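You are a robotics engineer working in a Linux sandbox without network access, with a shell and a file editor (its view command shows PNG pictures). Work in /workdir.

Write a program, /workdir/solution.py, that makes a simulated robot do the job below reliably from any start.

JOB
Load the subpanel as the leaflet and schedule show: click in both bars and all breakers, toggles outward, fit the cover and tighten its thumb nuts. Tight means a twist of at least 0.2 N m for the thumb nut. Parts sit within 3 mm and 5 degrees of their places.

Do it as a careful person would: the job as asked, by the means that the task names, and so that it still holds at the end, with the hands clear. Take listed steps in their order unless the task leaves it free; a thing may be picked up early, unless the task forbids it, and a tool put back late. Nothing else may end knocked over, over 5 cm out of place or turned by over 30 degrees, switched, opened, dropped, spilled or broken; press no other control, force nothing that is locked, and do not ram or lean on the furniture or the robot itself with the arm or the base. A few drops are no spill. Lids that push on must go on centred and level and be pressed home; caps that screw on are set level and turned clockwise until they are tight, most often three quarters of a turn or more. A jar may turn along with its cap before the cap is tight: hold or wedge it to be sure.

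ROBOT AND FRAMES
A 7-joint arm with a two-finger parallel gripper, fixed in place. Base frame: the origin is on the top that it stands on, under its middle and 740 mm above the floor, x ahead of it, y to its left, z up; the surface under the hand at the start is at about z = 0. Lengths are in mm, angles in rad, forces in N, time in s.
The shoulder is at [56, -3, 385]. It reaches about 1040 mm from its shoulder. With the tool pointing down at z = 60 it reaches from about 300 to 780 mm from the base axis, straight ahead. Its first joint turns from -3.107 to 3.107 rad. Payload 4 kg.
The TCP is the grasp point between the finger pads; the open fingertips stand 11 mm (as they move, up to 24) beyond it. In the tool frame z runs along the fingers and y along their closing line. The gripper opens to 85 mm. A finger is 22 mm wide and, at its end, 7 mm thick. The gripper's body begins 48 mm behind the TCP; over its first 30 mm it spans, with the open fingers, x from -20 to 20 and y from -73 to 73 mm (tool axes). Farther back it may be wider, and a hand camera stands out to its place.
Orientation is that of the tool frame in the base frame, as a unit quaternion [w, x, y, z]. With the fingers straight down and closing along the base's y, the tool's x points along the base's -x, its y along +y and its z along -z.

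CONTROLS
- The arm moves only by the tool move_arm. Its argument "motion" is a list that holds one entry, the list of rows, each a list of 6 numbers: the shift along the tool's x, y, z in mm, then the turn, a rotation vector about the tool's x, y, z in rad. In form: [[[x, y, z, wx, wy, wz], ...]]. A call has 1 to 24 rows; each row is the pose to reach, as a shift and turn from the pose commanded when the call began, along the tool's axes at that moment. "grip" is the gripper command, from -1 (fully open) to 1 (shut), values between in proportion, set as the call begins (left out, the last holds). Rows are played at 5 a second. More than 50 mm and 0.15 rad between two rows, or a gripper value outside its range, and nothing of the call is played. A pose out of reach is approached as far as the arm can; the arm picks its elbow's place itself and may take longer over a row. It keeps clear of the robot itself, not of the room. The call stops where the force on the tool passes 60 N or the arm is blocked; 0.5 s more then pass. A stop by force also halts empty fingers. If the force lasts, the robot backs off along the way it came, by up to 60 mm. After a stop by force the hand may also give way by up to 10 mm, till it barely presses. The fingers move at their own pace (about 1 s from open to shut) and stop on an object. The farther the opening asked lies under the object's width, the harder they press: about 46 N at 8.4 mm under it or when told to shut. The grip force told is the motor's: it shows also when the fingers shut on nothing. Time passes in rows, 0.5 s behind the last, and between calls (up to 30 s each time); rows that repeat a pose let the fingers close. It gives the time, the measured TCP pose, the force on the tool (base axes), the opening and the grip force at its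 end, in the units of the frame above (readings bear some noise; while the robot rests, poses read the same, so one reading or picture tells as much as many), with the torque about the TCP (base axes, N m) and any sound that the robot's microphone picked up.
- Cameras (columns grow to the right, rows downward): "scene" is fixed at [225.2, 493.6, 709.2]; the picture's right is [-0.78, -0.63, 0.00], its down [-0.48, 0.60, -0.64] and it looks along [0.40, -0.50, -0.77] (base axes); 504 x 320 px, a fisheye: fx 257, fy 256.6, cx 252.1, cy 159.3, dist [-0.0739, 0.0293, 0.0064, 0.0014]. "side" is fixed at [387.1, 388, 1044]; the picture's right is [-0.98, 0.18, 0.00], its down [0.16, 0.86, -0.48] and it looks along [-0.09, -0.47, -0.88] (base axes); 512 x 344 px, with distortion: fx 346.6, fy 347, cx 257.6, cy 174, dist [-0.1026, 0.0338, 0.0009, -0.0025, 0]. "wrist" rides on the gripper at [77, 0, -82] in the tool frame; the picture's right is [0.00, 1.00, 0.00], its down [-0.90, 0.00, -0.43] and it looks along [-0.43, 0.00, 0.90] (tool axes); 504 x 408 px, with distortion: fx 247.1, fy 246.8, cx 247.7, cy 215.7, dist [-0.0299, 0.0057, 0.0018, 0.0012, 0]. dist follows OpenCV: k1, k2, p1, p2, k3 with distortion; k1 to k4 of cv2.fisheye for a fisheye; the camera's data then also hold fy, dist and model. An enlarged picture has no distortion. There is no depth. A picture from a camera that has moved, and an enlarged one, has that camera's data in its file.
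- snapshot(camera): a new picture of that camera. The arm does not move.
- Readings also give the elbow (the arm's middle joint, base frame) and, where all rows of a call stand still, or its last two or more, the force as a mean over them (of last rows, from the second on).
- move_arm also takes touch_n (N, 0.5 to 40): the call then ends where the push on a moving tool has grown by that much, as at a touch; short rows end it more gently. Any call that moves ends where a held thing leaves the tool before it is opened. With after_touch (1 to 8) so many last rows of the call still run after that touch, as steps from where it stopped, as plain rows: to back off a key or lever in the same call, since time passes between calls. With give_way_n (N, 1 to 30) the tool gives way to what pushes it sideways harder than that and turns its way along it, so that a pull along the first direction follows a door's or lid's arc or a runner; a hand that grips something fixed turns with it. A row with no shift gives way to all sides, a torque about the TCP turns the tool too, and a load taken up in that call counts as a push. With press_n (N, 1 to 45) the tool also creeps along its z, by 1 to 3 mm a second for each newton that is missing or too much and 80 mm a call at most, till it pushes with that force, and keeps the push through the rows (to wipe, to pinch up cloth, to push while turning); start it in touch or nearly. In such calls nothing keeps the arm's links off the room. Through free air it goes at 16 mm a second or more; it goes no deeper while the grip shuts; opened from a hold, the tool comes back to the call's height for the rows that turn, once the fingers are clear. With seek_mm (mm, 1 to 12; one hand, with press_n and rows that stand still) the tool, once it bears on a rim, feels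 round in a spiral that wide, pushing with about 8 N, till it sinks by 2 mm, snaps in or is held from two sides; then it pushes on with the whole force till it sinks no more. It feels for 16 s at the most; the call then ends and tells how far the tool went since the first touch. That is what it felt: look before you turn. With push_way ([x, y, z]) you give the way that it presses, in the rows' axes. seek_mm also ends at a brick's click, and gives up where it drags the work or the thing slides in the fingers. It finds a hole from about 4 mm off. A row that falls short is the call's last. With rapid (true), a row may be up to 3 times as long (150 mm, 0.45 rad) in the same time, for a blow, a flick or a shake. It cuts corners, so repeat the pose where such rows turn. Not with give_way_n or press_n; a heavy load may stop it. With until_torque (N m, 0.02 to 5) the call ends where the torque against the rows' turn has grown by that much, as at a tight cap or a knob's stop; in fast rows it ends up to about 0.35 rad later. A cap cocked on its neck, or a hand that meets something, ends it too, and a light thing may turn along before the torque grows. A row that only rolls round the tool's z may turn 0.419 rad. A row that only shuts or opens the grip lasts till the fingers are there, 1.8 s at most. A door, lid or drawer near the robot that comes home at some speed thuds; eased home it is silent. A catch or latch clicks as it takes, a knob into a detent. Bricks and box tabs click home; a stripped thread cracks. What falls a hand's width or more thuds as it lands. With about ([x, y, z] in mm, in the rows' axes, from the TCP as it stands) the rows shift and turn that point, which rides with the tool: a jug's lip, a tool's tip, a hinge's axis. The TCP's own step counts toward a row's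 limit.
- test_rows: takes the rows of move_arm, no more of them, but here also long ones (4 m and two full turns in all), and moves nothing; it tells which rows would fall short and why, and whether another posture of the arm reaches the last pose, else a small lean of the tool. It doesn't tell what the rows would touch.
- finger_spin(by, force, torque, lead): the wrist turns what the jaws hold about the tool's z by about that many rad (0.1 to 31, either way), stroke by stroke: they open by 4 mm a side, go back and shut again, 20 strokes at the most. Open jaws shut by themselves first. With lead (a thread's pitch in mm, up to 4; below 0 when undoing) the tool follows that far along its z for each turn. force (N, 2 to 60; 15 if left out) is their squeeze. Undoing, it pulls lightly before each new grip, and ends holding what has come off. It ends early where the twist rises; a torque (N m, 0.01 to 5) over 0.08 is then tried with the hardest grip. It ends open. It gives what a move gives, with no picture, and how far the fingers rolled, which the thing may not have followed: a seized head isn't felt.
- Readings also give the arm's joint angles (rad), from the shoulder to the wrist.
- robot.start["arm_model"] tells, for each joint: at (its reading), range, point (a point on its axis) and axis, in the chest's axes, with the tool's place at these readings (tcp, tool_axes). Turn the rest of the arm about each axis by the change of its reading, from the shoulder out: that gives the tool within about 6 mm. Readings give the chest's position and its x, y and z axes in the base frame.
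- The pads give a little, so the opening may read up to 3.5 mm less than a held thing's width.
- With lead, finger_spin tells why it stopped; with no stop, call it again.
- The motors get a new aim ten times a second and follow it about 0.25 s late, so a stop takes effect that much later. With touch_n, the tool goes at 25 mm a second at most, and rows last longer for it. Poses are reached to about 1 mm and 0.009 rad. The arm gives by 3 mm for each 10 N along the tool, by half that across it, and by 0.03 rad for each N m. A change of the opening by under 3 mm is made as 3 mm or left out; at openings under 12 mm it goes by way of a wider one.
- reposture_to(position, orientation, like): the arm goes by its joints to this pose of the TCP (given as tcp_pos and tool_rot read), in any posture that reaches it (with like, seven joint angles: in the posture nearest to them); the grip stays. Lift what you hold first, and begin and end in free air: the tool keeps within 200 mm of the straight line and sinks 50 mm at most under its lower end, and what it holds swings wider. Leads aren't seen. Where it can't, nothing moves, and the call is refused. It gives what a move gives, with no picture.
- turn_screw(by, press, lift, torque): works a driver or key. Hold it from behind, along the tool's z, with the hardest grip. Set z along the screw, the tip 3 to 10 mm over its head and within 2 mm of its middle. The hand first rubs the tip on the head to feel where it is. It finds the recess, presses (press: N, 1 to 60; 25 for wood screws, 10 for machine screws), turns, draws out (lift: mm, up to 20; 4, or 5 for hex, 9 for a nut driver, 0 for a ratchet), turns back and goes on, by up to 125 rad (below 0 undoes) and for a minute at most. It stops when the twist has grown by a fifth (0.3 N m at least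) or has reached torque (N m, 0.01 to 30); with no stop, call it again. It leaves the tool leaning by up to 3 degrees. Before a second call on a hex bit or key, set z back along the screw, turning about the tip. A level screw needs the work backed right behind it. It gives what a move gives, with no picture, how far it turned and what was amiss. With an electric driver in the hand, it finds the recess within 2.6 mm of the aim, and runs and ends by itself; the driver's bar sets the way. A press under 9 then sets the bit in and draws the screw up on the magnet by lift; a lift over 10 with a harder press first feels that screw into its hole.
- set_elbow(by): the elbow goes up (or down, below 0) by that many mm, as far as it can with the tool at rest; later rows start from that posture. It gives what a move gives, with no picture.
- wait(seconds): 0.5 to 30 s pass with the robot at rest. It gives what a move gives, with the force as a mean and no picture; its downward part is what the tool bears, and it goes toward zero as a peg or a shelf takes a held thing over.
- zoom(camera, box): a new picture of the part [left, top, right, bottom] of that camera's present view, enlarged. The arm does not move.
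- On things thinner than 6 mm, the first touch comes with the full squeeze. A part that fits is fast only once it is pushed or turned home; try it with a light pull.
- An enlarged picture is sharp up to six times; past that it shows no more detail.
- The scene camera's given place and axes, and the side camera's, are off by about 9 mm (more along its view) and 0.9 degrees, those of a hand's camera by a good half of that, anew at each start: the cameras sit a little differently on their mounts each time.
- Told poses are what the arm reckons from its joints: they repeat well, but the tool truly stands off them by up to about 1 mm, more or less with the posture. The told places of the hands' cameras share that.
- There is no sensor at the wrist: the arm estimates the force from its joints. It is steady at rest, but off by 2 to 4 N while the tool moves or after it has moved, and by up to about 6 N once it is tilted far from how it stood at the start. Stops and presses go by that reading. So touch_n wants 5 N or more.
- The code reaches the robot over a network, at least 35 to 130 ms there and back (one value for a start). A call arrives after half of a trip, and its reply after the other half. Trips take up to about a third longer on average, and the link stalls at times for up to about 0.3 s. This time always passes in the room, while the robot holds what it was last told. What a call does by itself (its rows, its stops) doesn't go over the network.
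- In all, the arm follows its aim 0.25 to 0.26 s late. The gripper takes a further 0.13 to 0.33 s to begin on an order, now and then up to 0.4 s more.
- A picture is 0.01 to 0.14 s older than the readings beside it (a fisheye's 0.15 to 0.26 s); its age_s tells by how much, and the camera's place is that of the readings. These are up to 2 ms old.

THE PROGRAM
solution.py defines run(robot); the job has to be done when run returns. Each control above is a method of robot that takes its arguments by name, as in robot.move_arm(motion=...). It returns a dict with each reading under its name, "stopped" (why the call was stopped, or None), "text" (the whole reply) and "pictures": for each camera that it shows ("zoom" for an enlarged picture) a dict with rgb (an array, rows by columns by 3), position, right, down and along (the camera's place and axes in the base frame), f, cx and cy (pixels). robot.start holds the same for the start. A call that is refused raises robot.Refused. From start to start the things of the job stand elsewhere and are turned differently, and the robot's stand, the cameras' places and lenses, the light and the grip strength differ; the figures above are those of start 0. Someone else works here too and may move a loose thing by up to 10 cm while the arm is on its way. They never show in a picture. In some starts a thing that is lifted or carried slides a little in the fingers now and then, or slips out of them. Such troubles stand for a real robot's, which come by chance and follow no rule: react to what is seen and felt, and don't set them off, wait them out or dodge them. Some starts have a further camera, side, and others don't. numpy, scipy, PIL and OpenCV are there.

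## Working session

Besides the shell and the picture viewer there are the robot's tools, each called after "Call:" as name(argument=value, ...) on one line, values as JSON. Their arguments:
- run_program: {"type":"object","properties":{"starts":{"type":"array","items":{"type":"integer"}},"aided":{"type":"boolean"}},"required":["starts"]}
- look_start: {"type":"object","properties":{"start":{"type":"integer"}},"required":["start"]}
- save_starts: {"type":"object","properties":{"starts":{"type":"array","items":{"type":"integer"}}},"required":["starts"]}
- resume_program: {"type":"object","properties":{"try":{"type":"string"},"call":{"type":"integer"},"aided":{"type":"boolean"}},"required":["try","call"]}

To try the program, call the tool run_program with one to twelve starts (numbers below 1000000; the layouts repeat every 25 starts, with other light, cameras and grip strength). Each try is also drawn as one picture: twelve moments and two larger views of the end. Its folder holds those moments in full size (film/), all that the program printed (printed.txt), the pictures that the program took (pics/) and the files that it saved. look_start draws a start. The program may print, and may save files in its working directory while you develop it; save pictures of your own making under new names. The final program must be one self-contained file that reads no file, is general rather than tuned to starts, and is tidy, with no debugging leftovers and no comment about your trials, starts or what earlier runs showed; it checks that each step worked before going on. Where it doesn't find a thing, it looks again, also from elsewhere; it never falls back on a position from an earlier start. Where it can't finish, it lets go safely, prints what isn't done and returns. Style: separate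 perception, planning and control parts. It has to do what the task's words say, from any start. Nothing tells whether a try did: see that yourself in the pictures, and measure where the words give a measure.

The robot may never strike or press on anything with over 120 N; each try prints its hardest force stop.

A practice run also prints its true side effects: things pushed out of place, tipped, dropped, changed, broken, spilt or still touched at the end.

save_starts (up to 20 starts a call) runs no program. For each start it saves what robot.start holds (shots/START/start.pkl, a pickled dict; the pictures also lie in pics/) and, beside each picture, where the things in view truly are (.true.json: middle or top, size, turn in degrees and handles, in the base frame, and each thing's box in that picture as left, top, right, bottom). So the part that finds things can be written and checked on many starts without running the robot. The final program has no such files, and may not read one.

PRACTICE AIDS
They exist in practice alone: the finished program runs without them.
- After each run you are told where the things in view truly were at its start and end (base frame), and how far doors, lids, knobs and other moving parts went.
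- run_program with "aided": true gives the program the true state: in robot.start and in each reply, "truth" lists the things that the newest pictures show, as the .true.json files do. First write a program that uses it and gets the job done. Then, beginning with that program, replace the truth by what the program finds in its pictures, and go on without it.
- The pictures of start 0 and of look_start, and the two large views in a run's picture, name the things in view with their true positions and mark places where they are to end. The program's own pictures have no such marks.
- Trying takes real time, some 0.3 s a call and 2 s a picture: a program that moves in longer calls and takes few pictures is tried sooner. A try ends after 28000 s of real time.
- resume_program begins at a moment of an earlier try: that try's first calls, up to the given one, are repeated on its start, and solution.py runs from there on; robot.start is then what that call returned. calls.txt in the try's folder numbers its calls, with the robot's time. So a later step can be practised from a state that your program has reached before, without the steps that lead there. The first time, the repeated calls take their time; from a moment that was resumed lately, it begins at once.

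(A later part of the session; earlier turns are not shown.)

```bash
cd /workdir && wc -l src/*.py && cat src/f_control.py
```

```text
   206 src/a_geometry.py
   319 src/b_things.py
   241 src/c_vision.py
   360 src/d_search.py
   311 src/e_plan.py
   139 src/f_control.py
   432 src/g_job.py
  2008 total


# ======================================================================================
# Control: the arm, its fingers and its camera
# ======================================================================================

def spaced(tools, steps):
    """Rows along a path of poses, `steps` mm apart; a turn counts by how far it swings the wrist."""
    tools = np.asarray(tools)
    moves = np.linalg.norm(np.diff(tools[:, :3, 3], axis=0), axis=1)
    turns = np.linalg.norm(rotvec(inverse(tools[:-1]) @ tools[1:]), axis=1)
    progress = np.r_[0, np.cumsum(np.maximum(moves, 330 * turns) / steps + 1e-6)]
    marks = np.interp(np.linspace(0, progress[-1], int(progress[-1]) + 2)[1:], progress, np.arange(len(tools)))
    return [blend(tools[int(mark)], tools[int(np.ceil(mark))], mark % 1) for mark in marks]


class Arm:
    """Moves the tool and keeps the latest readings. `aim` is the pose last commanded."""
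    STIFFNESS = np.array([6.0, 6.0, 2.9])       # N for each mm that the arm gives, along the tool's axes

    def __init__(self, robot):
        self.robot, self.mount = robot, SAME
        self.held = None                    # the grip on the part in hand
        self.snaps, self.pops = 0, 0        # how often a part was heard to go home, and to come loose
        self.read(robot.start)
        self.aim, self.camera_offsets = self.tool, []
        self.lens = self.view(robot.start['pictures']['wrist'])

    def call(self, control, **arguments):
        try:
            return getattr(self.robot, control)(**arguments)
        except self.robot.Refused as refusal:
            raise Setback(f'{control} was refused: {refusal}') from refusal

    def read(self, reply):
        self.tool = shift(reply['tcp_pos'])
        self.tool[:3, :3] = Rotation.from_quat(np.roll(reply['tool_rot'], -1)).as_matrix()
        self.force, self.torque = np.array(reply['ft_force']), np.array(reply['torque'])
        self.opening, self.joints, self.elbow = reply['opening'], np.array(reply['joint angles']), reply['elbow']
        heard = reply['text'].partition('heard')[2]
        self.snaps += heard.count('snap') + heard.count('click')
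        self.pops += heard.count('pop')

    def view(self, picture):
        """A picture as a view, with the camera's told place brought in line with the tool's."""
        told = frame(picture['position'], np.array(picture['right']), picture['along'])
        self.camera_offsets.append(told[:3, 3] - (self.tool @ CAMERA_ON_TOOL)[:3, 3])
        return View(picture, shift(-np.median(self.camera_offsets, axis=0)) @ told, self.opening, self.mount)

    def look(self, points=None, margin=12.0):
        """A picture of the hand camera: the whole view, or enlarged round some points."""
        if points is None:
            return self.view(self.call('snapshot', camera='wrist')['pictures']['wrist'])
        self.lens.told = self.tool @ CAMERA_ON_TOOL
        self.lens.remount(self.mount)
        size, pixels = self.lens.size, self.lens.project(points)
        low, high = np.clip(pixels.min(0), 0, size), np.clip(pixels.max(0), 0, size)
        half = size / 2 * np.clip(((high - low + 2 * margin / self.lens.grain(points.mean(0))) / size).max(), 0.17, 0.95)
        middle = np.clip((low + high) / 2, half, size - half)
        reply = self.call('zoom', camera='wrist', box=np.r_[middle - half, middle + half].tolist())
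        return self.view(reply['pictures']['zoom'])

    def play(self, tools, **options):
        """Takes the tool through these poses, one row each. Tells why it stopped early, if it did."""
        tools = np.array(tools)
        while len(tools):
            steps = inverse(self.aim) @ tools[:24]
            rows = np.hstack([steps[:, :3, 3], rotvec(steps)])
            rows = rows[np.cumsum(np.linalg.norm(rows[:, 3:], axis=1) > 2.65) <= 1]
            reply = self.call('move_arm', motion=[rows.tolist()], **options)
            self.read(reply)
            self.aim, tools = tools[len(rows) - 1], tools[len(rows):]
            distance, angle = difference(self.aim, self.tool)
            if reply['stopped'] or distance > 2.5 or angle > 1.5:
                self.aim = self.tool
            elif abs(self.force).max() < 8:
                self.aim = blend(self.aim, self.tool, 0.25)
            if self.held and reply['stopped'] and not options:
                self.read(self.call('wait', seconds=0.5))
            if self.held and self.opening < self.held.width - 6:
                self.held = None
                raise Setback('it slipped out of the fingers')
            if reply['stopped'] or 'out of reach' in reply['text']:
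                return reply['stopped'] or 'out of reach'
        return None

    def follow(self, route):
        """Goes along a planned route, more slowly where there is little room, and keeps the elbow up."""
        rows, last = [], self.aim
        for tools, gaps in route:
            rows += spaced([last, *tools[1:]], np.clip(1.2 * np.minimum(gaps[1:], gaps[:-1]), 12, 45))
            last = rows[-1]
            rows += [last] * int(gaps[-1] < 40)
        for piece in np.array_split(rows, len(rows) // 24 + 1):
            stop = self.play(piece)
            if stop:
                raise Setback(f'the arm was held up on its way: {stop}')
            if Posture(self.tool).elbow[0, 2] - self.elbow[2] > 10:
                self.read(self.call('set_elbow', by=300))

    def slide(self, goal, step=15.0, **options):
        """Goes straight to a pose."""
        return self.play(spaced([self.aim, goal], step), **options)

    def settle(self, goal, tolerance=0.45):
        """Goes straight to a pose nearby, and works off what the arm falls short."""
        self.slide(goal)
        force = self.force
        for _ in range(3):
            distance, angle = difference(goal, self.tool)
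            if max(distance, 1.3 * angle) < tolerance or distance > 4 or np.linalg.norm(self.force - force) > 2.5:
                break
            self.slide(self.aim @ inverse(self.tool) @ goal)

    def touch(self, goal, force=8.0):
        """Goes gently toward a pose; returns how far short of it something stopped the tool."""
        self.slide(goal, 3.0, touch_n=force)
        return difference(goal, self.tool)[0]

    def press(self, force, **options):
        """Pushes straight down with this force."""
        self.play([self.aim] * 5, press_n=force, push_way=(-self.aim[2, :3]).tolist(), **options)

    def ease(self, weight=0.0):
        """Takes back what the arm has given under a push, so that it rests without strain."""
        for _ in range(4):
            force = self.force + weight * Z
            if np.linalg.norm(force) < 6:
                break
            self.slide(self.aim @ shift(force @ self.tool[:3, :3] / self.STIFFNESS))
        self.aim = self.tool

    def set_fingers(self, opening):
        self.held = None
        if abs(opening - self.opening) > 2:
            self.play([self.aim], grip=float(1 - 2 * opening / FULL_OPENING))

    def back_off(self, distance=APPROACH):
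        self.slide(self.aim @ shift(-distance * Z))
```

```bash
cd /workdir && sed -n 1,330p src/g_job.py
```

```text
# ======================================================================================
# Control: looking round
# ======================================================================================

class Scout:
    """Takes the hand clear of everything from pose to pose, and the camera to what must be seen."""
    TALL = STAND + box(2000, 2000, (0, 325))        # nothing on the worktop is higher
    BEHIND = box(670, (180, 540), (0, 320))         # where the boards stand, in the panel's frame

    def __init__(self, arm):
        self.arm, self.scene, self.part = arm, None, None       # `part` is the one in hand
        self.unseen = Boxes()                                   # room to keep out of for now
        self.failed = []                                        # poses of the tool at which a grip did not work

    def obstacles(self):
        known = self.scene and self.scene.panel is not None
        return self.scene.solids(without=self.part) + self.unseen if known else self.TALL

    def route(self, goal, obstacles=None):
        body = hand(int(round(self.arm.opening)))
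        if self.arm.held:
            body += self.part.model.shape.body.at(inverse(self.arm.held.pose))
        return plan_route(self.arm.tool, goal, body, self.obstacles() if obstacles is None else obstacles)

    def go(self, goal, obstacles=None):
        self.arm.follow(self.route(goal, obstacles))

    def go_to_first(self, goals, obstacles=None):
        """Takes the hand to the first of these poses that it can get to, and tells which that is."""
        for k, goal in enumerate(goals[:10]):
            try:
                route = self.route(goal, obstacles)
            except Setback:
                continue
            self.arm.follow(route)
            return k
        raise Setback('the hand cannot get there')

    def go_to_see(self, points, distance, sides=FROM_ABOVE, without=None):
        self.go_to_first(lookouts(points, sides, distance, self.arm.tool, int(round(self.arm.opening)),
                                  self.obstacles(), self.scene.solids(without=without)))

    def survey(self):
        """Finds the panel, the boards and the parts."""
        arm, views = self.arm, []
        arm.slide(shift(max(0, 395 - arm.tool[2, 3]) * Z) @ arm.tool @ twist(arm.joints[6] / 3 * Z), 45)
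        for distance in (480, 580):
            for swing in np.linspace(-105, 93, 7)[::-1 if arm.tool[1, 3] > 0 else 1]:
                self.go(overlook(swing, distance), self.TALL)
                views.append(arm.look())
            self.scene = Scene(table_shade(views))
            if any(self.measure_panel(guess, views) for guess in self.scene.panel_guesses(views)[:2]):
                break
        else:
            raise Setback('the panel is not to be seen')
        self.find_boards(views)
        views += self.tour()
        self.scene.find_boards(views)
        self.scene.search(views, *self.scene.region(), MODELS)

    def find_boards(self, views):
        """Finds the leaflet and the schedule in these pictures, or else in more, taken from their front."""
        panel = self.scene.panel
        self.scene.find_boards(views)
        self.unseen = self.BEHIND.at(panel)
        for x in (-350, 0, 350):
            if len(self.scene.boards) < 2:
                with suppress(Setback):
                    self.go_to_see(apply(panel, [x, 300, 120] + 80 * CUBE), 450, facing(-panel[:3, 1]))
                    views.append(self.arm.look())
                    self.scene.find_boards(views)
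        self.unseen = Boxes()

    def measure_panel(self, guess, views):
        """Looks at the panel from four sides, which also tells how the camera sits on its mount."""
        arm, corners, close = self.arm, PANEL_HULL.at(guess).corners(), []
        above, low = overlook(bearing(guess[:3, 3] - SHOULDER)), STAND + box(2000, 2000, (0, 150))
        self.go(above, self.TALL)
        for roll in (-2.2, -0.8, 0.8, 2.2):
            self.go_to_first(lookouts(corners, FROM_ABOVE, 370, arm.tool, int(FULL_OPENING), low, roll=roll), low)
            close.append(arm.look(corners))
        self.go(above, low)
        mount, found = max((calibrate(PANEL, guess @ turn(Z, yaw), close) for yaw in (0, 180)),
                           key=lambda result: result[1].score)
        if found.score < 0.4:
            return False
        self.scene.panel, arm.mount = found.pose, mount
        for view in views:
            view.remount(mount)
        return True

    def tour(self, sides=FROM_ABOVE):
        """Pictures that between them show the whole worktop from above."""
        unseen, views = self.scene.ground(), []
        blockers = self.scene.fixtures() + PANEL_HULL.at(self.scene.panel)
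        for _ in range(18):
            apart = np.linalg.norm(unseen[:, None] - unseen, axis=2)
            gain = (apart < 170).sum(1) / (np.linalg.norm(unseen - self.arm.tool[:3, 3], axis=1) + 100)
            if not len(unseen):
                break
            apart = apart[gain.argmax()]
            done = apart < 90
            with suppress(Setback):
                self.go_to_see(unseen[apart < 170], 340, sides)
                views.append(self.arm.look())
                done |= covered(views[-1], unseen, blockers)
            unseen = unseen[~done]
        return views

    def inspect(self, part):
        """Looks closely at a part and round it; returns what lies there now, if anything."""
        corners, middle = part.body.corners(), part.middle
        self.go_to_see(corners, 380 if part.model is PLATE else 260, without=part)
        views = [self.arm.look(), self.arm.look(corners, 25)]
        now = self.update(views, middle)
        if now and now.model in BARS:
            for side in (1, -1):
                if now.screws < 0.8:
                    with suppress(Setback):
                        self.go_to_see(now.body.corners(), 240, facing(side * now.pose[:3, 2]), without=now)
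                        views.append(self.arm.look(now.body.corners()))
                        self.scene.track(views[1:])
        return now

    def update(self, views, spot, reach=130):
        self.scene.track(views)
        self.scene.search(views, spot - reach, spot + reach, MODELS[1:], thorough=True)
        near = [part for part in self.scene.loose if np.linalg.norm((part.middle - spot)[:2]) < 30]
        return max(near, key=lambda part: part.score, default=None)

    def find(self, kind):
        """A loose part of this kind that a close look has just borne out."""
        for attempt in range(3):
            passed = []
            while candidates := [part for part in self.scene.candidates(kind, doubtful=attempt > 0)
                                 if all(np.linalg.norm(part.middle - spot) > 20 for spot in passed)]:
                part = min(candidates, key=lambda each: 6 * each.misfits.get(kind, 1) + self.effort(each))
                passed.append(part.middle)
                part = self.inspect(part)
                if part and part.kind is kind and part.sharp:
                    return part
            views = self.tour([(slanted(25, heading(120 * attempt)), 0.0)] + [(way, 1 + cost) for way, cost in FROM_ABOVE])
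            self.scene.track(views)
            self.scene.search(views, *self.scene.region(), MODELS, thorough=attempt > 0)
        raise Missing(f'no {kind.name} is to be seen')

    def effort(self, part):
        """How hard a part is to take, by the room round it, how well it was seen, and earlier failures."""
        cramped = min(grip_costs(part.pose, part.model.grips, self.scene.solids(without=part)).min(), 5)
        failures = sum(np.linalg.norm(tool[:3, 3] - part.middle) < 50 for tool in self.failed)
        return cramped - 4 * part.score + 2 * failures


# ======================================================================================
# Control: the job
# ======================================================================================

class Job(Scout):
    ATTEMPTS = 8
    NUDGES = [(0, 0), (0, -0.8), (0, 0.8), (0.8, 0), (-0.8, 0), (1.3, -1.3), (-1.3, -1.3), (1.3, 1.3), (-1.3, 1.3)]

    def __init__(self, arm):
        super().__init__(arm)
        self.view = None        # the last picture of the part in hand
        self.nut = None         # where the nut that was set on last will be once it is tight

    def complete(self, place):
        self.fill(place)
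        self.reseat()
        if place.kind is THUMB_NUT:
            self.tighten(self.scene.fitted[-1])

    def fill(self, place):
        """Brings a part of the right kind to its place and makes it fast, with several attempts."""
        for _ in range(self.ATTEMPTS):
            try:
                self.bring(self.find(place.kind), place)
                return
            except Missing:
                raise
            except Setback as setback:
                print(f'{place.kind.name}, {place.where}: {setback}; trying again')
                self.recover()
        raise Setback(f'the {place.kind.name} would not go to its place')

    def bring(self, part, place):
        for _ in range(5):
            transfer = Transfer(self.scene, part, place)
            self.pick_up(part, transfer)
            target, is_place = self.carry(transfer)
            if is_place:
                return self.install(place, target)
            self.set_down(target)
        raise Setback('it could not be turned the right way')

    def pick_up(self, part, transfer):
        grips = transfer.grips(part.pose)
        if not grips:
            raise Setback('there is no room for the fingers')
        grips.sort(key=lambda grip: sum(max(difference(part.pose @ grip.pose, tool)) < 12 for tool in self.failed))
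        self.take(part, grips)
        self.arm.slide(shift(20 * Z) @ self.arm.aim, 10)

    def take(self, part, grips, in_panel=False):
        """Closes the fingers on a part, with the first of these grips that the hand can get to."""
        arm = self.arm
        arm.set_fingers(grips[0].opening(in_panel))
        grip = grips[self.go_to_first([part.pose @ grip.pose @ shift(-APPROACH * Z) for grip in grips])]
        arm.set_fingers(grip.opening(in_panel))
        self.failed.append(part.pose @ grip.pose)
        view = arm.look(part.body.corners())
        found = fit(part.model.shape, part.pose, [view], NEARLY_FLAT, 5, self.scene.solids(without=part))
        if found.score < 0.3:
            raise Setback('it is no longer where it was')
        part.pose = found.pose
        tool = part.pose @ grip.pose
        arm.slide(tool @ shift(-APPROACH * Z))
        if arm.slide(tool, 5.0, touch_n=12) and difference(tool, arm.tool)[0] > 2:
            arm.back_off()
            raise Setback('the fingers met something')
        arm.settle(tool, 0.8)
        arm.set_fingers(0)
        held = grip.square or grip
        if not held.width - 4 < arm.opening < grip.width + 3:
            arm.set_fingers(grip.opening(in_panel))
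            arm.back_off()
            raise Setback('the fingers did not close on it as they should')
        self.failed.pop()
        taken = inverse(part.pose) @ arm.tool
        self.part, arm.held = part, replace(held, pose=shift(taken[:3, 3] - grip.pose[:3, 3]) @ held.pose)

    def carry(self, transfer):
        """Takes the part to hover over its next stop; returns that, and whether it is the part's place."""
        for _ in range(4):
            target, is_place = self.hover(transfer)
            if self.check_hold(target):
                return target, is_place
        raise Setback('it keeps sliding in the fingers')

    def hover(self, transfer):
        targets = transfer.targets(self.arm.held)
        return targets[self.go_to_first([shift((self.part.model.hover if is_place else 25) * Z) @ target
                                         @ self.arm.held.pose for target, is_place in targets])]

    def check_hold(self, target):
        """Measures how the part lies in the fingers, in a picture that also shows where it is to go.
        Tells whether it has stayed put; if not, this grip no longer serves to fit it."""
        arm, part, shape = self.arm, self.part, self.part.model.shape
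        corners = shape.body.corners()
        self.view = arm.look(np.vstack([apply(arm.tool @ inverse(arm.held.pose), corners), apply(target, corners)]), 45)
        found, slid = fit_in_hand(shape, arm.held, part.pose[2, :3], self.view, self.scene.solids(without=part))
        if found.score < 0.25:
            raise Setback('it cannot be made out in the fingers')
        arm.held.pose = inverse(found.pose) @ self.view.tool
        arm.held.firm &= not slid
        return not slid

    def set_down(self, target):
        tool = target @ self.arm.held.pose
        self.arm.slide(shift(max(self.arm.tool[2, 3] - tool[2, 3], 3) * Z) @ tool)
        self.arm.touch(shift(-5 * Z) @ tool, 8)
        self.part.pose = target
        self.let_go()

    def let_go(self, in_panel=False):
        self.arm.ease()
        self.arm.set_fingers(self.arm.held.opening(in_panel))
        self.part = None
        self.arm.back_off()

    def install(self, place, target):
        arm, part, scene = self.arm, self.part, self.scene
        reference = LOADED if part.model in (PLATE, KNOB) else PANEL
        hiding = solid(part.model.shape.body.at(arm.tool @ inverse(arm.held.pose)),
                       *(each.body for each in scene.fitted if reference is PANEL or each.model not in BREAKERS))
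        panel = fit(reference, scene.panel, [self.view], ALMOST_FIXED, 2.5, hiding).pose
        seen = panel @ inverse(scene.panel) @ target
        if part.model is PLATE:
            self.seat_cover(seen)
        elif part.model is KNOB:
            self.start_nut(seen)
        else:
            self.click_in(seen, panel)
        part.pose = target
        scene.loose.remove(part)
        scene.fitted.append(part)
        scene.move_panel(panel)
        self.let_go(in_panel=True)

    def lower(self, target, clear, home, axes):
        """Lowers the part from `clear` mm above its place, a little aside each time, and yields
        whenever it has come within `home` mm of it."""
        arm, seat = self.arm, target @ self.arm.held.pose
        for nudge in self.NUDGES:
            aside = axes[:3, :2] @ nudge
            arm.settle(shift(aside + clear * Z) @ seat)
            arm.touch(shift(aside - 2 * Z) @ seat)
            if arm.tool[2, 3] - seat[2, 3] < home:
                yield seat
            arm.ease()
            arm.slide(shift((seat[2, 3] + clear - arm.aim[2, 3]) * Z) @ arm.aim)
        arm.slide(shift(self.part.model.hover * Z) @ seat)
        raise Setback('it does not go in')

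    def click_in(self, target, panel):
        arm, snaps = self.arm, self.arm.snaps
        seat = shift(-1.5 * panel[:3, 1] * (self.part.model in BREAKERS)) @ target @ arm.held.pose
        arm.slide(shift(self.part.model.hover * Z) @ seat)
        if arm.slide(shift(9 * Z) @ seat, 5.0, touch_n=10):
            arm.slide(shift(self.part.model.hover * Z) @ seat)
            raise Setback('something is in its way')
        for _ in self.lower(target, 7, 3, panel):
            if self.press_home(snaps):
                return

    def press_home(self, snaps):
        """Presses ever harder until a snap is heard beyond so many; tells whether one was."""
        for force in (32, 45):
            if self.arm.snaps == snaps:
                self.arm.press(force)
        return self.arm.snaps > snaps

    def reseat(self):
        """Presses the fitted parts home again, the nearest first, while one is known to have come loose."""
        arm, here = self.arm, self.arm.tool[:3, 3]
        for part in sorted(self.scene.fitted[:-1], key=lambda each: np.linalg.norm(each.middle - here)):
            if not arm.pops:
                return
```

```bash
cd /workdir && sed -n 330,440p src/g_job.py
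```

```text
                return
            grips = [grip for grip in part.model.grips if grip.firm]
            costs = grip_costs(part.pose, grips, self.scene.solids(without=part), True)[0]
            self.take(part, [grips[k] for k in np.argsort(costs)], in_panel=True)
            arm.pops -= self.press_home(arm.snaps)
            self.let_go(in_panel=True)
        arm.pops = 0

    def seat_cover(self, target):
        for _ in self.lower(target, 22, 2, target):
            return self.arm.press(12)

    def start_nut(self, target):
        """Sets a nut over the stud's tip, down to where the thread begins."""
        next(self.lower(target, 19, 10, target))
        self.nut = frame((self.arm.tool @ inverse(self.arm.held.pose))[:3, 3] * (X + Y) + target[2, 3] * Z, X, Z)

    def tighten(self, part):
        """Turns the nut down its thread, stroke by stroke, until it is tight."""
        arm, turned = self.arm, 0.0
        grip, length = plan_strokes(self.nut, self.scene.solids(without=part))
        self.go(self.nut @ grip.pose @ shift(-APPROACH * Z))
        while turned < THREAD + 3:
            start = shift(max(THREAD - turned, 0) * Z) @ self.nut
            arm.settle(start @ grip.pose, 0.9)
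            arm.set_fingers(0)
            tight = self.twist(start, grip, length, turned > THREAD + 0.3)
            arm.set_fingers(grip.opening())
            if tight:
                return arm.back_off()
            turned += length / 360
            arm.play(stroke(start, grip, length, 0))
        arm.back_off()
        raise Setback('the nut does not get tight')

    def twist(self, nut, grip, length, overdue):
        """One clockwise stroke, in single steps wherever the nut resists; tells whether it is tight.
        A tight nut stays behind, and its corners force the jaws apart: that takes about 0.5 N m."""
        arm, angle = self.arm, 0.0
        while angle < length - 8 and (overdue or arm.play(stroke(nut, grip, angle, length), until_torque=0.3)):
            angle = max(angle, (10 - bearing((inverse(nut) @ arm.tool @ inverse(grip.pose))[:3, 0])) % 360 - 10)
            narrowest = arm.opening
            for tool in stroke(nut, grip, angle, min(angle + 60, length)):
                arm.play([tool, tool])
                narrowest = min(narrowest, arm.opening)
                if arm.opening > narrowest + 1.1:
                    return True
            angle += 60
        return False

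    def recover(self):
        """Gets the hand free after a setback: a part in it is set aside, one that fell is looked for."""
        for step in (self.set_aside, self.set_aside, self.set_aside_by_touch, self.look_for_fallen):
            if self.part:
                with suppress(Setback):
                    step()
        if self.arm.held:
            raise Setback('the hand cannot get rid of a part')
        self.part = None

    def set_aside(self):
        if self.arm.held:
            self.set_down(self.carry(Transfer(self.scene, self.part, None))[0])

    def set_aside_by_touch(self):
        if self.arm.held:
            self.arm.slide(shift(40 * Z) @ self.arm.aim)
            self.set_down(self.hover(Transfer(self.scene, self.part, None))[0])

    def look_for_fallen(self):
        if not self.arm.held:
            spot = self.arm.tool[:3, 3] * (X + Y)
            self.scene.loose.remove(self.part)
            self.part = None
            self.arm.set_fingers(self.arm.opening + 20)
            self.go_to_see(spot + 60 * CUBE * (X + Y) + 10 * Z, 330)
            self.arm.set_fingers(FULL_OPENING)
            self.update([self.arm.look()], spot, 250)

    def stand_clear(self):
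        """Lowers onto whatever is below anything that is still in hand, and takes the hand up and away."""
        arm = self.arm
        if arm.held:
            with suppress(Setback):
                arm.touch(shift(-arm.tool[2, 3] * Z) @ arm.tool)
                self.let_go()
        try:
            self.go(overlook(np.clip(bearing(arm.tool[:3, 3] - SHOULDER), -90, 90)))
        except Setback:
            arm.slide(shift(max(200 - arm.tool[2, 3], 0) * Z) @ arm.tool, 5.0, touch_n=15)


def run(robot):
    job, todo = Job(Arm(robot)), list(PLACES)
    try:
        job.survey()
        while todo:
            job.complete(todo[0])
            todo.pop(0)
    except Setback as setback:
        print(f'Stopped: {setback}. Not done:', '; '.join(f'{place.kind.name} ({place.where})' for place in todo))
    with suppress(Setback):
        job.stand_clear()
```

```bash
cd /workdir && cat src/e_plan.py
```

```text
# ======================================================================================
# Planning: the arm's reach and its routes
# ======================================================================================

SHOULDER = np.array([60.0, 0.0, 384.8])
UPPER_ARM, FOREARM, WRIST = 420.8, 314.3, 309.5
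NEAREST, FARTHEST = 251.0, 720.0        # the wrist's centre from the shoulder
LEAST_LEAN = 0.17                       # of the upper arm, in rad: more upright, the elbow wanders off
DOWN = turn(Y, 180) @ turn(Z, 180)      # fingers down, camera ahead
TABLE = box(2000, 2000, (-50, -1))


class Setback(Exception):
    """A step can't be done, or didn't work, as things stand."""


class Missing(Setback):
    """A part is nowhere to be seen."""


class Posture:
    """How the arm stands, with its elbow up, for each of many poses of the tool."""

    def __init__(self, tools):
        tools = np.reshape(tools, (-1, 4, 4))
        self.wrist = tools[:, :3, 3] - WRIST * tools[:, :3, 2]
        arm = self.wrist - SHOULDER
        self.span = np.linalg.norm(arm, axis=1)
        self.swing = np.arctan2(arm[:, 1], arm[:, 0])
        bend = np.arccos(np.clip((self.span ** 2 - UPPER_ARM ** 2 - FOREARM ** 2) / (2 * UPPER_ARM * FOREARM), -1, 1))
        self.lean = (np.arccos(arm[:, 2] / self.span)
                     - np.arctan2(FOREARM * np.sin(bend), UPPER_ARM + FOREARM * np.cos(bend)))
        forearm = Rotation.from_euler('ZY', np.column_stack([self.swing, self.lean + bend])).as_matrix()
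        self.elbow = self.wrist - FOREARM * forearm[:, :, 2]
        m = forearm.transpose(0, 2, 1) @ tools[:, :3, :3] * [-1, -1, 1]
        self.flex = np.arccos(np.clip(m[:, 2, 2], -1, 1))
        self.tuck = m[:, 0, 2]      # how far the hand bends inward; bent outward, the wrist is apt to flip over
        self.roll = -np.arctan2(m[:, 1, 0] - m[:, 0, 1], m[:, 0, 0] + m[:, 1, 1])
        self.wring = -np.arctan2(m[:, 1, 2], self.tuck) * np.minimum(1, self.flex / 0.4)

    @property
    def room(self):
        """How far the arm is from the nearest of its limits, in steps of 3 mm or 0.02 rad."""
        angles = [self.lean - LEAST_LEAN, 2.6 - abs(self.swing), 1.9 - self.flex, self.tuck + 0.1 * self.flex ** 2,
                  2.8 - abs(self.roll), 2.8 - abs(self.roll - self.wring)]
        return np.minimum(np.min(angles, axis=0) / 0.02, np.minimum(self.span - NEAREST, FARTHEST - self.span) / 3)

    def strain(self, reserve=0.0):
        """Grows toward the joints' ends; infinite where less room is left than the reserve."""
        excess = np.maximum([abs(self.roll - self.wring) - 1.5, abs(self.wring) - 0.6, NEAREST + 15 - self.span,
                             self.span - FARTHEST + 40, 0.35 - self.lean, 0.2 - self.tuck], 0)
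        return np.where(self.room > reserve, [0.33, 0.5, 2e-3, 3e-4, 10, 10] @ excess ** 2, np.inf)

    def forearm_gap(self, obstacles):
        points = np.linspace(self.wrist, self.elbow, 5).reshape(-1, 3)
        tall = obstacles[obstacles.middle[:, 2] + np.linalg.norm(obstacles.half, axis=1) > 150]
        return tall.distance(points).min(0, initial=1e3).reshape(5, -1).min(0) - 50


def within_reach(tools):
    """The tool's poses, each moved outward or inward just as far as the arm needs."""
    arm = tools[:, :3, 3] - WRIST * tools[:, :3, 2] - SHOULDER
    out = np.linalg.norm(arm[:, :2], axis=1)
    least, most = (np.sqrt(np.maximum(span ** 2 - arm[:, 2] ** 2, 0)) for span in (NEAREST, FARTHEST))
    drop = arm[:, 2] - UPPER_ARM * np.cos(LEAST_LEAN)
    least = np.maximum(least, UPPER_ARM * np.sin(LEAST_LEAN) + np.sqrt(np.maximum(FOREARM ** 2 - drop ** 2, 0)))
    tools = tools.copy()
    tools[:, :2, 3] += unit(arm[:, :2]) * (np.clip(out, np.maximum(least, 150), most) - out)[:, None]
    return tools


def coordinates(tool):
    """A pose as swing, distance and height of the wrist, tilt against the upright, and roll."""
    wrist = tool[:3, 3] - WRIST * tool[:3, 2] - SHOULDER
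    swing = np.arctan2(wrist[1], wrist[0])
    local = twist(-swing * Z) @ tool
    tilt = unit(np.cross(-Z, local[:3, 2])) * np.arccos(np.clip(-local[2, 2], -1, 1))
    roll = np.radians(bearing((twist(-tilt) @ local)[:3, 0]))
    return np.r_[swing, apply(twist(-swing * Z), tool[:3, 3] - SHOULDER), tilt[:2], roll]


def sweep(start, end, count):
    """Poses from one set of coordinates to another, both included."""
    steps = np.linspace(start, end, count)
    swing = Rotation.from_rotvec(np.outer(steps[:, 0], Z))
    tilt = Rotation.from_rotvec(np.pad(steps[:, 4:6], ((0, 0), (0, 1))))
    tools = np.tile(SAME, (count, 1, 1))
    tools[:, :3, :3] = (swing * tilt * Rotation.from_rotvec(np.outer(steps[:, 6], Z))).as_matrix() @ DOWN[:3, :3]
    tools[:, :3, 3] = swing.apply(steps[:, 1:4]) + SHOULDER
    return tools


def travel(start, end):
    """About how far the hand goes between coordinates, with turns counted as ways too."""
    change = (end - start) * [450, 1, 1, 1, 330, 330, 200]
    return np.linalg.norm(change, axis=-1)


def plan_route(start, goal, body, obstacles):
    """Poses that take the hand, whose solid is `body`, clear of everything; and its gap at each."""
    obstacles = obstacles + TABLE
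    ends = np.array([start, goal])
    end_gaps, start_room = np.minimum(body.gaps(ends, obstacles), 20) - 1.5, Posture(start).room[0]

    def leg(a, b):
        wanted = sweep(a, b, int(travel(a, b) / 9) + 2)
        tools = within_reach(wanted)
        offsets = np.linalg.norm(tools[:, None, :3, 3] - ends[:, :3, 3], axis=2)
        tools[offsets.min(1) < 1] = wanted[offsets.min(1) < 1]
        posture, gaps = Posture(tools), body.gaps(tools, obstacles, 40)
        needed = np.minimum((end_gaps + 0.2 * np.maximum(offsets - 10, 0)).min(1), 20)
        reached = (posture.room > np.minimum(start_room - 3 + offsets[:, 0] / 40, -1.5)) | (offsets[:, 0] < 25)
        return (tools, gaps) if (reached & (gaps >= needed) & (posture.forearm_gap(obstacles) > 10)).all() else None

    nodes = [coordinates(start), coordinates(goal)]
    for tool in (start, goal):
        offsets = [height * Z for height in (30, 70, 120, 190, 280)] + [-80 * tool[:3, 2], -160 * tool[:3, 2]]
        offsets += [110 * heading(angle) + height * Z for angle in range(0, 360, 60) for height in (20, 90)]
        stops = [coordinates(via) for via in within_reach(np.array([shift(offset) @ tool for offset in offsets]))]
        nodes += stops + [stop * [1, 1, 1, 1, 0, 0, 1] for stop in stops[1:5]] + [stops[4] * [1, 1, 1, 1, 0, 0, 0]]
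    nodes = np.array(nodes)
    lengths = travel(nodes[:, None], nodes[None]) + 25
    stuck = [k for k in range(2, len(nodes)) if leg(nodes[k], nodes[k]) is None]
    lengths[stuck], lengths[:, stuck] = np.inf, np.inf
    legs = {}
    for _ in range(400):
        costs, before = dijkstra(lengths, indices=1, return_predecessors=True)
        if np.isinf(costs[0]):
            break
        node, route = 0, []
        while node != 1:
            pair = node, before[node]
            if pair not in legs:
                legs[pair] = leg(nodes[node], nodes[before[node]])
            if legs[pair] is None:
                lengths[pair] = lengths[pair[::-1]] = np.inf
                break
            route.append(legs[pair])
            node = before[node]
        else:
            return route
    raise Setback('no clear route')


def camera_poses(target, toward_eye, distance):
    """Poses of the tool that show the target from that side, in the picture's part beyond the fingers."""
    ahead = frame(target + distance * toward_eye, X, -toward_eye)
    return np.array([ahead @ turn(Z, roll) @ turn(X, -8) @ inverse(CAMERA_ON_TOOL) for roll in range(0, 360, 20)])


def lookouts(targets, sides, distance, start, opening, obstacles, blockers=Boxes(), roll=None):
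    """Poses of the tool for a picture of these points, best first; `sides` are (way to the eye, drawback)."""
    middle, options = targets.mean(0), []
    for toward_eye, drawback in sides:
        tools = camera_poses(middle, toward_eye, distance)
        posture = Posture(tools)
        cost = drawback + posture.strain() + 4 * blockers.hide(targets, middle + distance * toward_eye).mean()
        cost += (travel(coordinates(start), np.array([coordinates(tool) for tool in tools])) / 800 if roll is None
                 else 3 * abs(posture.roll - roll))
        cost[np.minimum(hand(opening).gaps(tools, obstacles + TABLE), posture.forearm_gap(obstacles)) < 25] = np.inf
        options.append((cost.min(), tools[cost.argmin()]))
    return [tool for cost, tool in sorted(options, key=lambda option: option[0]) if np.isfinite(cost)]


def overlook(swing, distance=480):
    """A pose high over everything, from which the camera sees the worktop on that side."""
    return shift(SHOULDER * X + distance * heading(swing) + 400 * Z) @ turn(Z, swing) @ turn(Y, -12) @ DOWN


def slanted(degrees, toward):
    return np.cos(np.radians(degrees)) * Z + np.sin(np.radians(degrees)) * unit(toward)


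def facing(normal):
    """Sides from which to look at a face."""
    return [(slanted(slant, heading(bearing(normal) + aside)), abs(slant - 50) / 40 + abs(aside) / 40)
            for slant in (30, 40, 50, 60) for aside in (-40, -20, 0, 20, 40)] if abs(normal[2]) < 0.5 else FROM_ABOVE


FROM_ABOVE = [(Z, 0.0)] + [(slanted(slant, heading(angle)), slant / 40) for slant in (18, 36) for angle in range(0, 360, 45)]


# ======================================================================================
# Planning: grips, and setting a part down on the way to turn it over
# ======================================================================================

APPROACH = 35.0     # the hand comes to a grip, and leaves it, along the fingers over this distance


def grip_costs(poses, grips, obstacles, in_panel=False, leeway=0.0, hover=20.0):
    """How awkward each grip is on the part at each pose; infinite where it can't be taken.
    A grip that is already taken gets some leeway, since it is never quite as planned."""
    poses = np.reshape(poses, (-1, 4, 4))
    if not len(poses):
        return np.zeros((0, len(grips)))
    tools = poses[:, None] @ np.array([grip.pose for grip in grips])
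    backed = tools @ shift(-APPROACH * Z)
    room = np.minimum(Posture(backed).room, Posture(shift(hover * Z) @ tools).room)
    costs = np.where(room > -0.5 - leeway / 1.5, Posture(tools).strain(1 - leeway), np.inf).reshape(len(poses), -1)
    costs += np.array([grip.drawback for grip in grips]) + (5 if in_panel else 1.2) * (1 + tools[..., 2, 2])
    costs[tools[..., 2, 2] > (-0.7 if in_panel else 0.05) + 0.02 * leeway] = np.inf
    obstacles = obstacles + TABLE
    for width in {grip.width for grip in grips}:
        mine = np.array([grip.width == width for grip in grips])
        opening = grips[mine.argmax()].opening(in_panel)
        for body, where in ((fingers(int(width)), tools), (hand(opening), tools), (hand(opening), backed)):
            chosen = np.isfinite(costs) & mine
            if chosen.any():
                gaps = body.gaps(where[chosen], obstacles, 12)
                costs[chosen] += np.where(gaps > (1 if in_panel else 2) - leeway, (12 - gaps) / 30, np.inf)
    chosen = np.isfinite(costs)
    if chosen.any():
        costs[chosen] += np.where(Posture(tools[chosen]).forearm_gap(obstacles) > 15, 0, np.inf)
    return costs


def skewed(grip, pose):
    """Variants of a grip, with the hand a little askew, for a part that lies in a tight spot."""
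    for (axis, angle), side in itertools.product(((X, 7), (X, 14), (Z, 16), (Z, 24)), (-1, 1)):
        skew = about((fingertip(grip.width) - 7) * Z, turn(axis, side * angle))
        variant = Grip(grip.pose @ skew, round(grip.width + 22 * sine_cosine(angle)[0]), grip.drawback + angle / 20)
        tips = fingers(variant.opening()) + fingers(variant.width)
        rise = max(0, 1.5 - tips.at(pose @ variant.pose).corners()[:, 2].min())
        if rise < 5.5:
            raised = shift(rise * pose[2, :3])
            yield replace(variant, pose=raised @ variant.pose, square=replace(grip, pose=raised @ grip.pose, firm=False))


def free_spots(scene, part, count=5):
    """Roomy spots on the table, within easy reach and not far out of the part's way."""
    grid = np.array([(x, y, 0) for x in range(-520, 521, 20) for y in range(-280, 341, 20)])
    spots = apply(scene.panel, grid)
    room = scene.solids(without=part).distance(spots + 10 * Z).min(0)
    out = np.linalg.norm(spots[:, :2] - SHOULDER[:2], axis=1)
    detour = sum(np.linalg.norm(spots - point, axis=1) for point in (part.middle, scene.panel[:3, 3]))
    cost = detour / 400 + np.maximum(abs(out - 450) - 60, 0) / 50 + np.maximum(130 - room, 0) / 30
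    cost[(room < 62) | (abs(np.arctan2(spots[:, 1], spots[:, 0] - SHOULDER[0])) > 2.1)] = np.inf
    chosen = []
    while len(chosen) < count and np.isfinite(cost.min()):
        chosen.append((spots[cost.argmin()], cost.min()))
        cost[np.linalg.norm(spots - chosen[-1][0], axis=1) < 90] = np.inf
    return chosen


class Transfer:
    """The cheapest chain of grips and stops on the table that takes a part to its place, or,
    with no place, just out of the way."""
    STOP = 2.0

    def __init__(self, scene, part, place):
        self.model, self.obstacles = part.model, scene.solids(without=part)
        self.goals = [scene.panel @ place.pose @ turn(Z, yaw) for yaw in part.model.yaws] if place else []
        stops = [(shift(spot) @ turn(Z, yaw) @ rest, cost / 3) for spot, cost in free_spots(scene, part)
                 for rest in part.model.rests(part.model.parked) for yaw in range(0, 360, 30)]
        stops = [(pose, cost) for pose, cost in stops if part.model.shape.body.gaps(pose, self.obstacles)[0] > 10]
        self.poses = np.array(self.goals + [pose for pose, _ in stops])
        self.costs = self.costs_at_targets(self.model.grips)
        toll = np.array([0.0] * len(self.goals) + [self.STOP + cost for _, cost in stops])
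        self.remaining = np.where(toll > 0, np.inf, 0) if place else toll
        for _ in range(4):
            self.once_held = (self.costs + self.remaining[:, None]).min(0)
            if place:
                self.remaining = np.where(toll > 0, toll + (self.costs + self.once_held).min(1), 0)

    def costs_at_targets(self, grips, leeway=0.0):
        unfit = [0 if grip.firm else np.inf for grip in grips]
        return np.vstack([grip_costs(self.goals, grips, self.obstacles, True, leeway, self.model.hover) + unfit,
                          grip_costs(self.poses[len(self.goals):], grips, self.obstacles, False, leeway)])

    def grips(self, pose):
        """The grips that can be taken on the part at this pose, best first."""
        grips = list(self.model.grips)
        costs = grip_costs(pose, grips, self.obstacles)[0] + self.once_held
        if np.isfinite(costs).sum() < 3:
            by_stop = (self.costs + self.remaining[:, None])[len(self.goals):].min(0, initial=np.inf)
            variants = {variant: cost for grip, cost in zip(grips, by_stop) for variant in skewed(grip, pose)}
            grips += variants
            costs = np.r_[costs, grip_costs(pose, list(variants), self.obstacles)[0] + list(variants.values()) + 2]
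        return [grips[k] for k in np.argsort(costs) if np.isfinite(costs[k])]

    def targets(self, held):
        """Where to take the part, which is held like this, best first, and whether that is its place."""
        costs = self.costs_at_targets([held], leeway=1.5)[:, 0] + self.remaining
        return [(self.poses[k], k < len(self.goals)) for k in np.argsort(costs) if np.isfinite(costs[k])]


def longest_stroke(nut, grip, obstacles):
    """The yaw of the grip on the nut from which it can be turned farthest clockwise, and how far."""
    yaws = np.arange(360, -360, -10)
    tools = np.array([nut @ turn(Z, yaw) @ grip.pose for yaw in yaws])
    posture, best, run = Posture(tools), (0, 0), 0
    free = (posture.room > 0) & (hand(grip.opening()).gaps(tools, obstacles) > 1.5) & (posture.forearm_gap(obstacles) > 15)
    for k in range(1, len(yaws)):
        run = run + 10 if free[k - 1] and free[k] else 0
        best = max(best, (run, yaws[k] + run))
    return best[::-1]


def plan_strokes(nut, obstacles):
    """The grip at which each stroke on a nut begins, and the stroke's length in degrees."""
    options = [(grip, *longest_stroke(nut, grip, obstacles)) for grip in tilted_grips(25, 3.5, range(0, 41, 5), [0])]
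    grip, yaw, length = max(options, key=lambda option: min(option[2], 290) / (1 + 2 * option[0].drawback))
    if length < 60:
        raise Setback('there is no room to turn the nut')
    return Grip(turn(Z, yaw) @ grip.pose, grip.width), min(length, 290)


def stroke(nut, grip, start, end):
    """The poses that turn a nut from one clockwise angle to another and follow its thread."""
    angles = np.linspace(start, end, int(abs(end - start) / 8) + 2)
    return [nut @ shift(-angle / 360 * Z) @ turn(Z, -angle) @ grip.pose for angle in angles[1:]]
```

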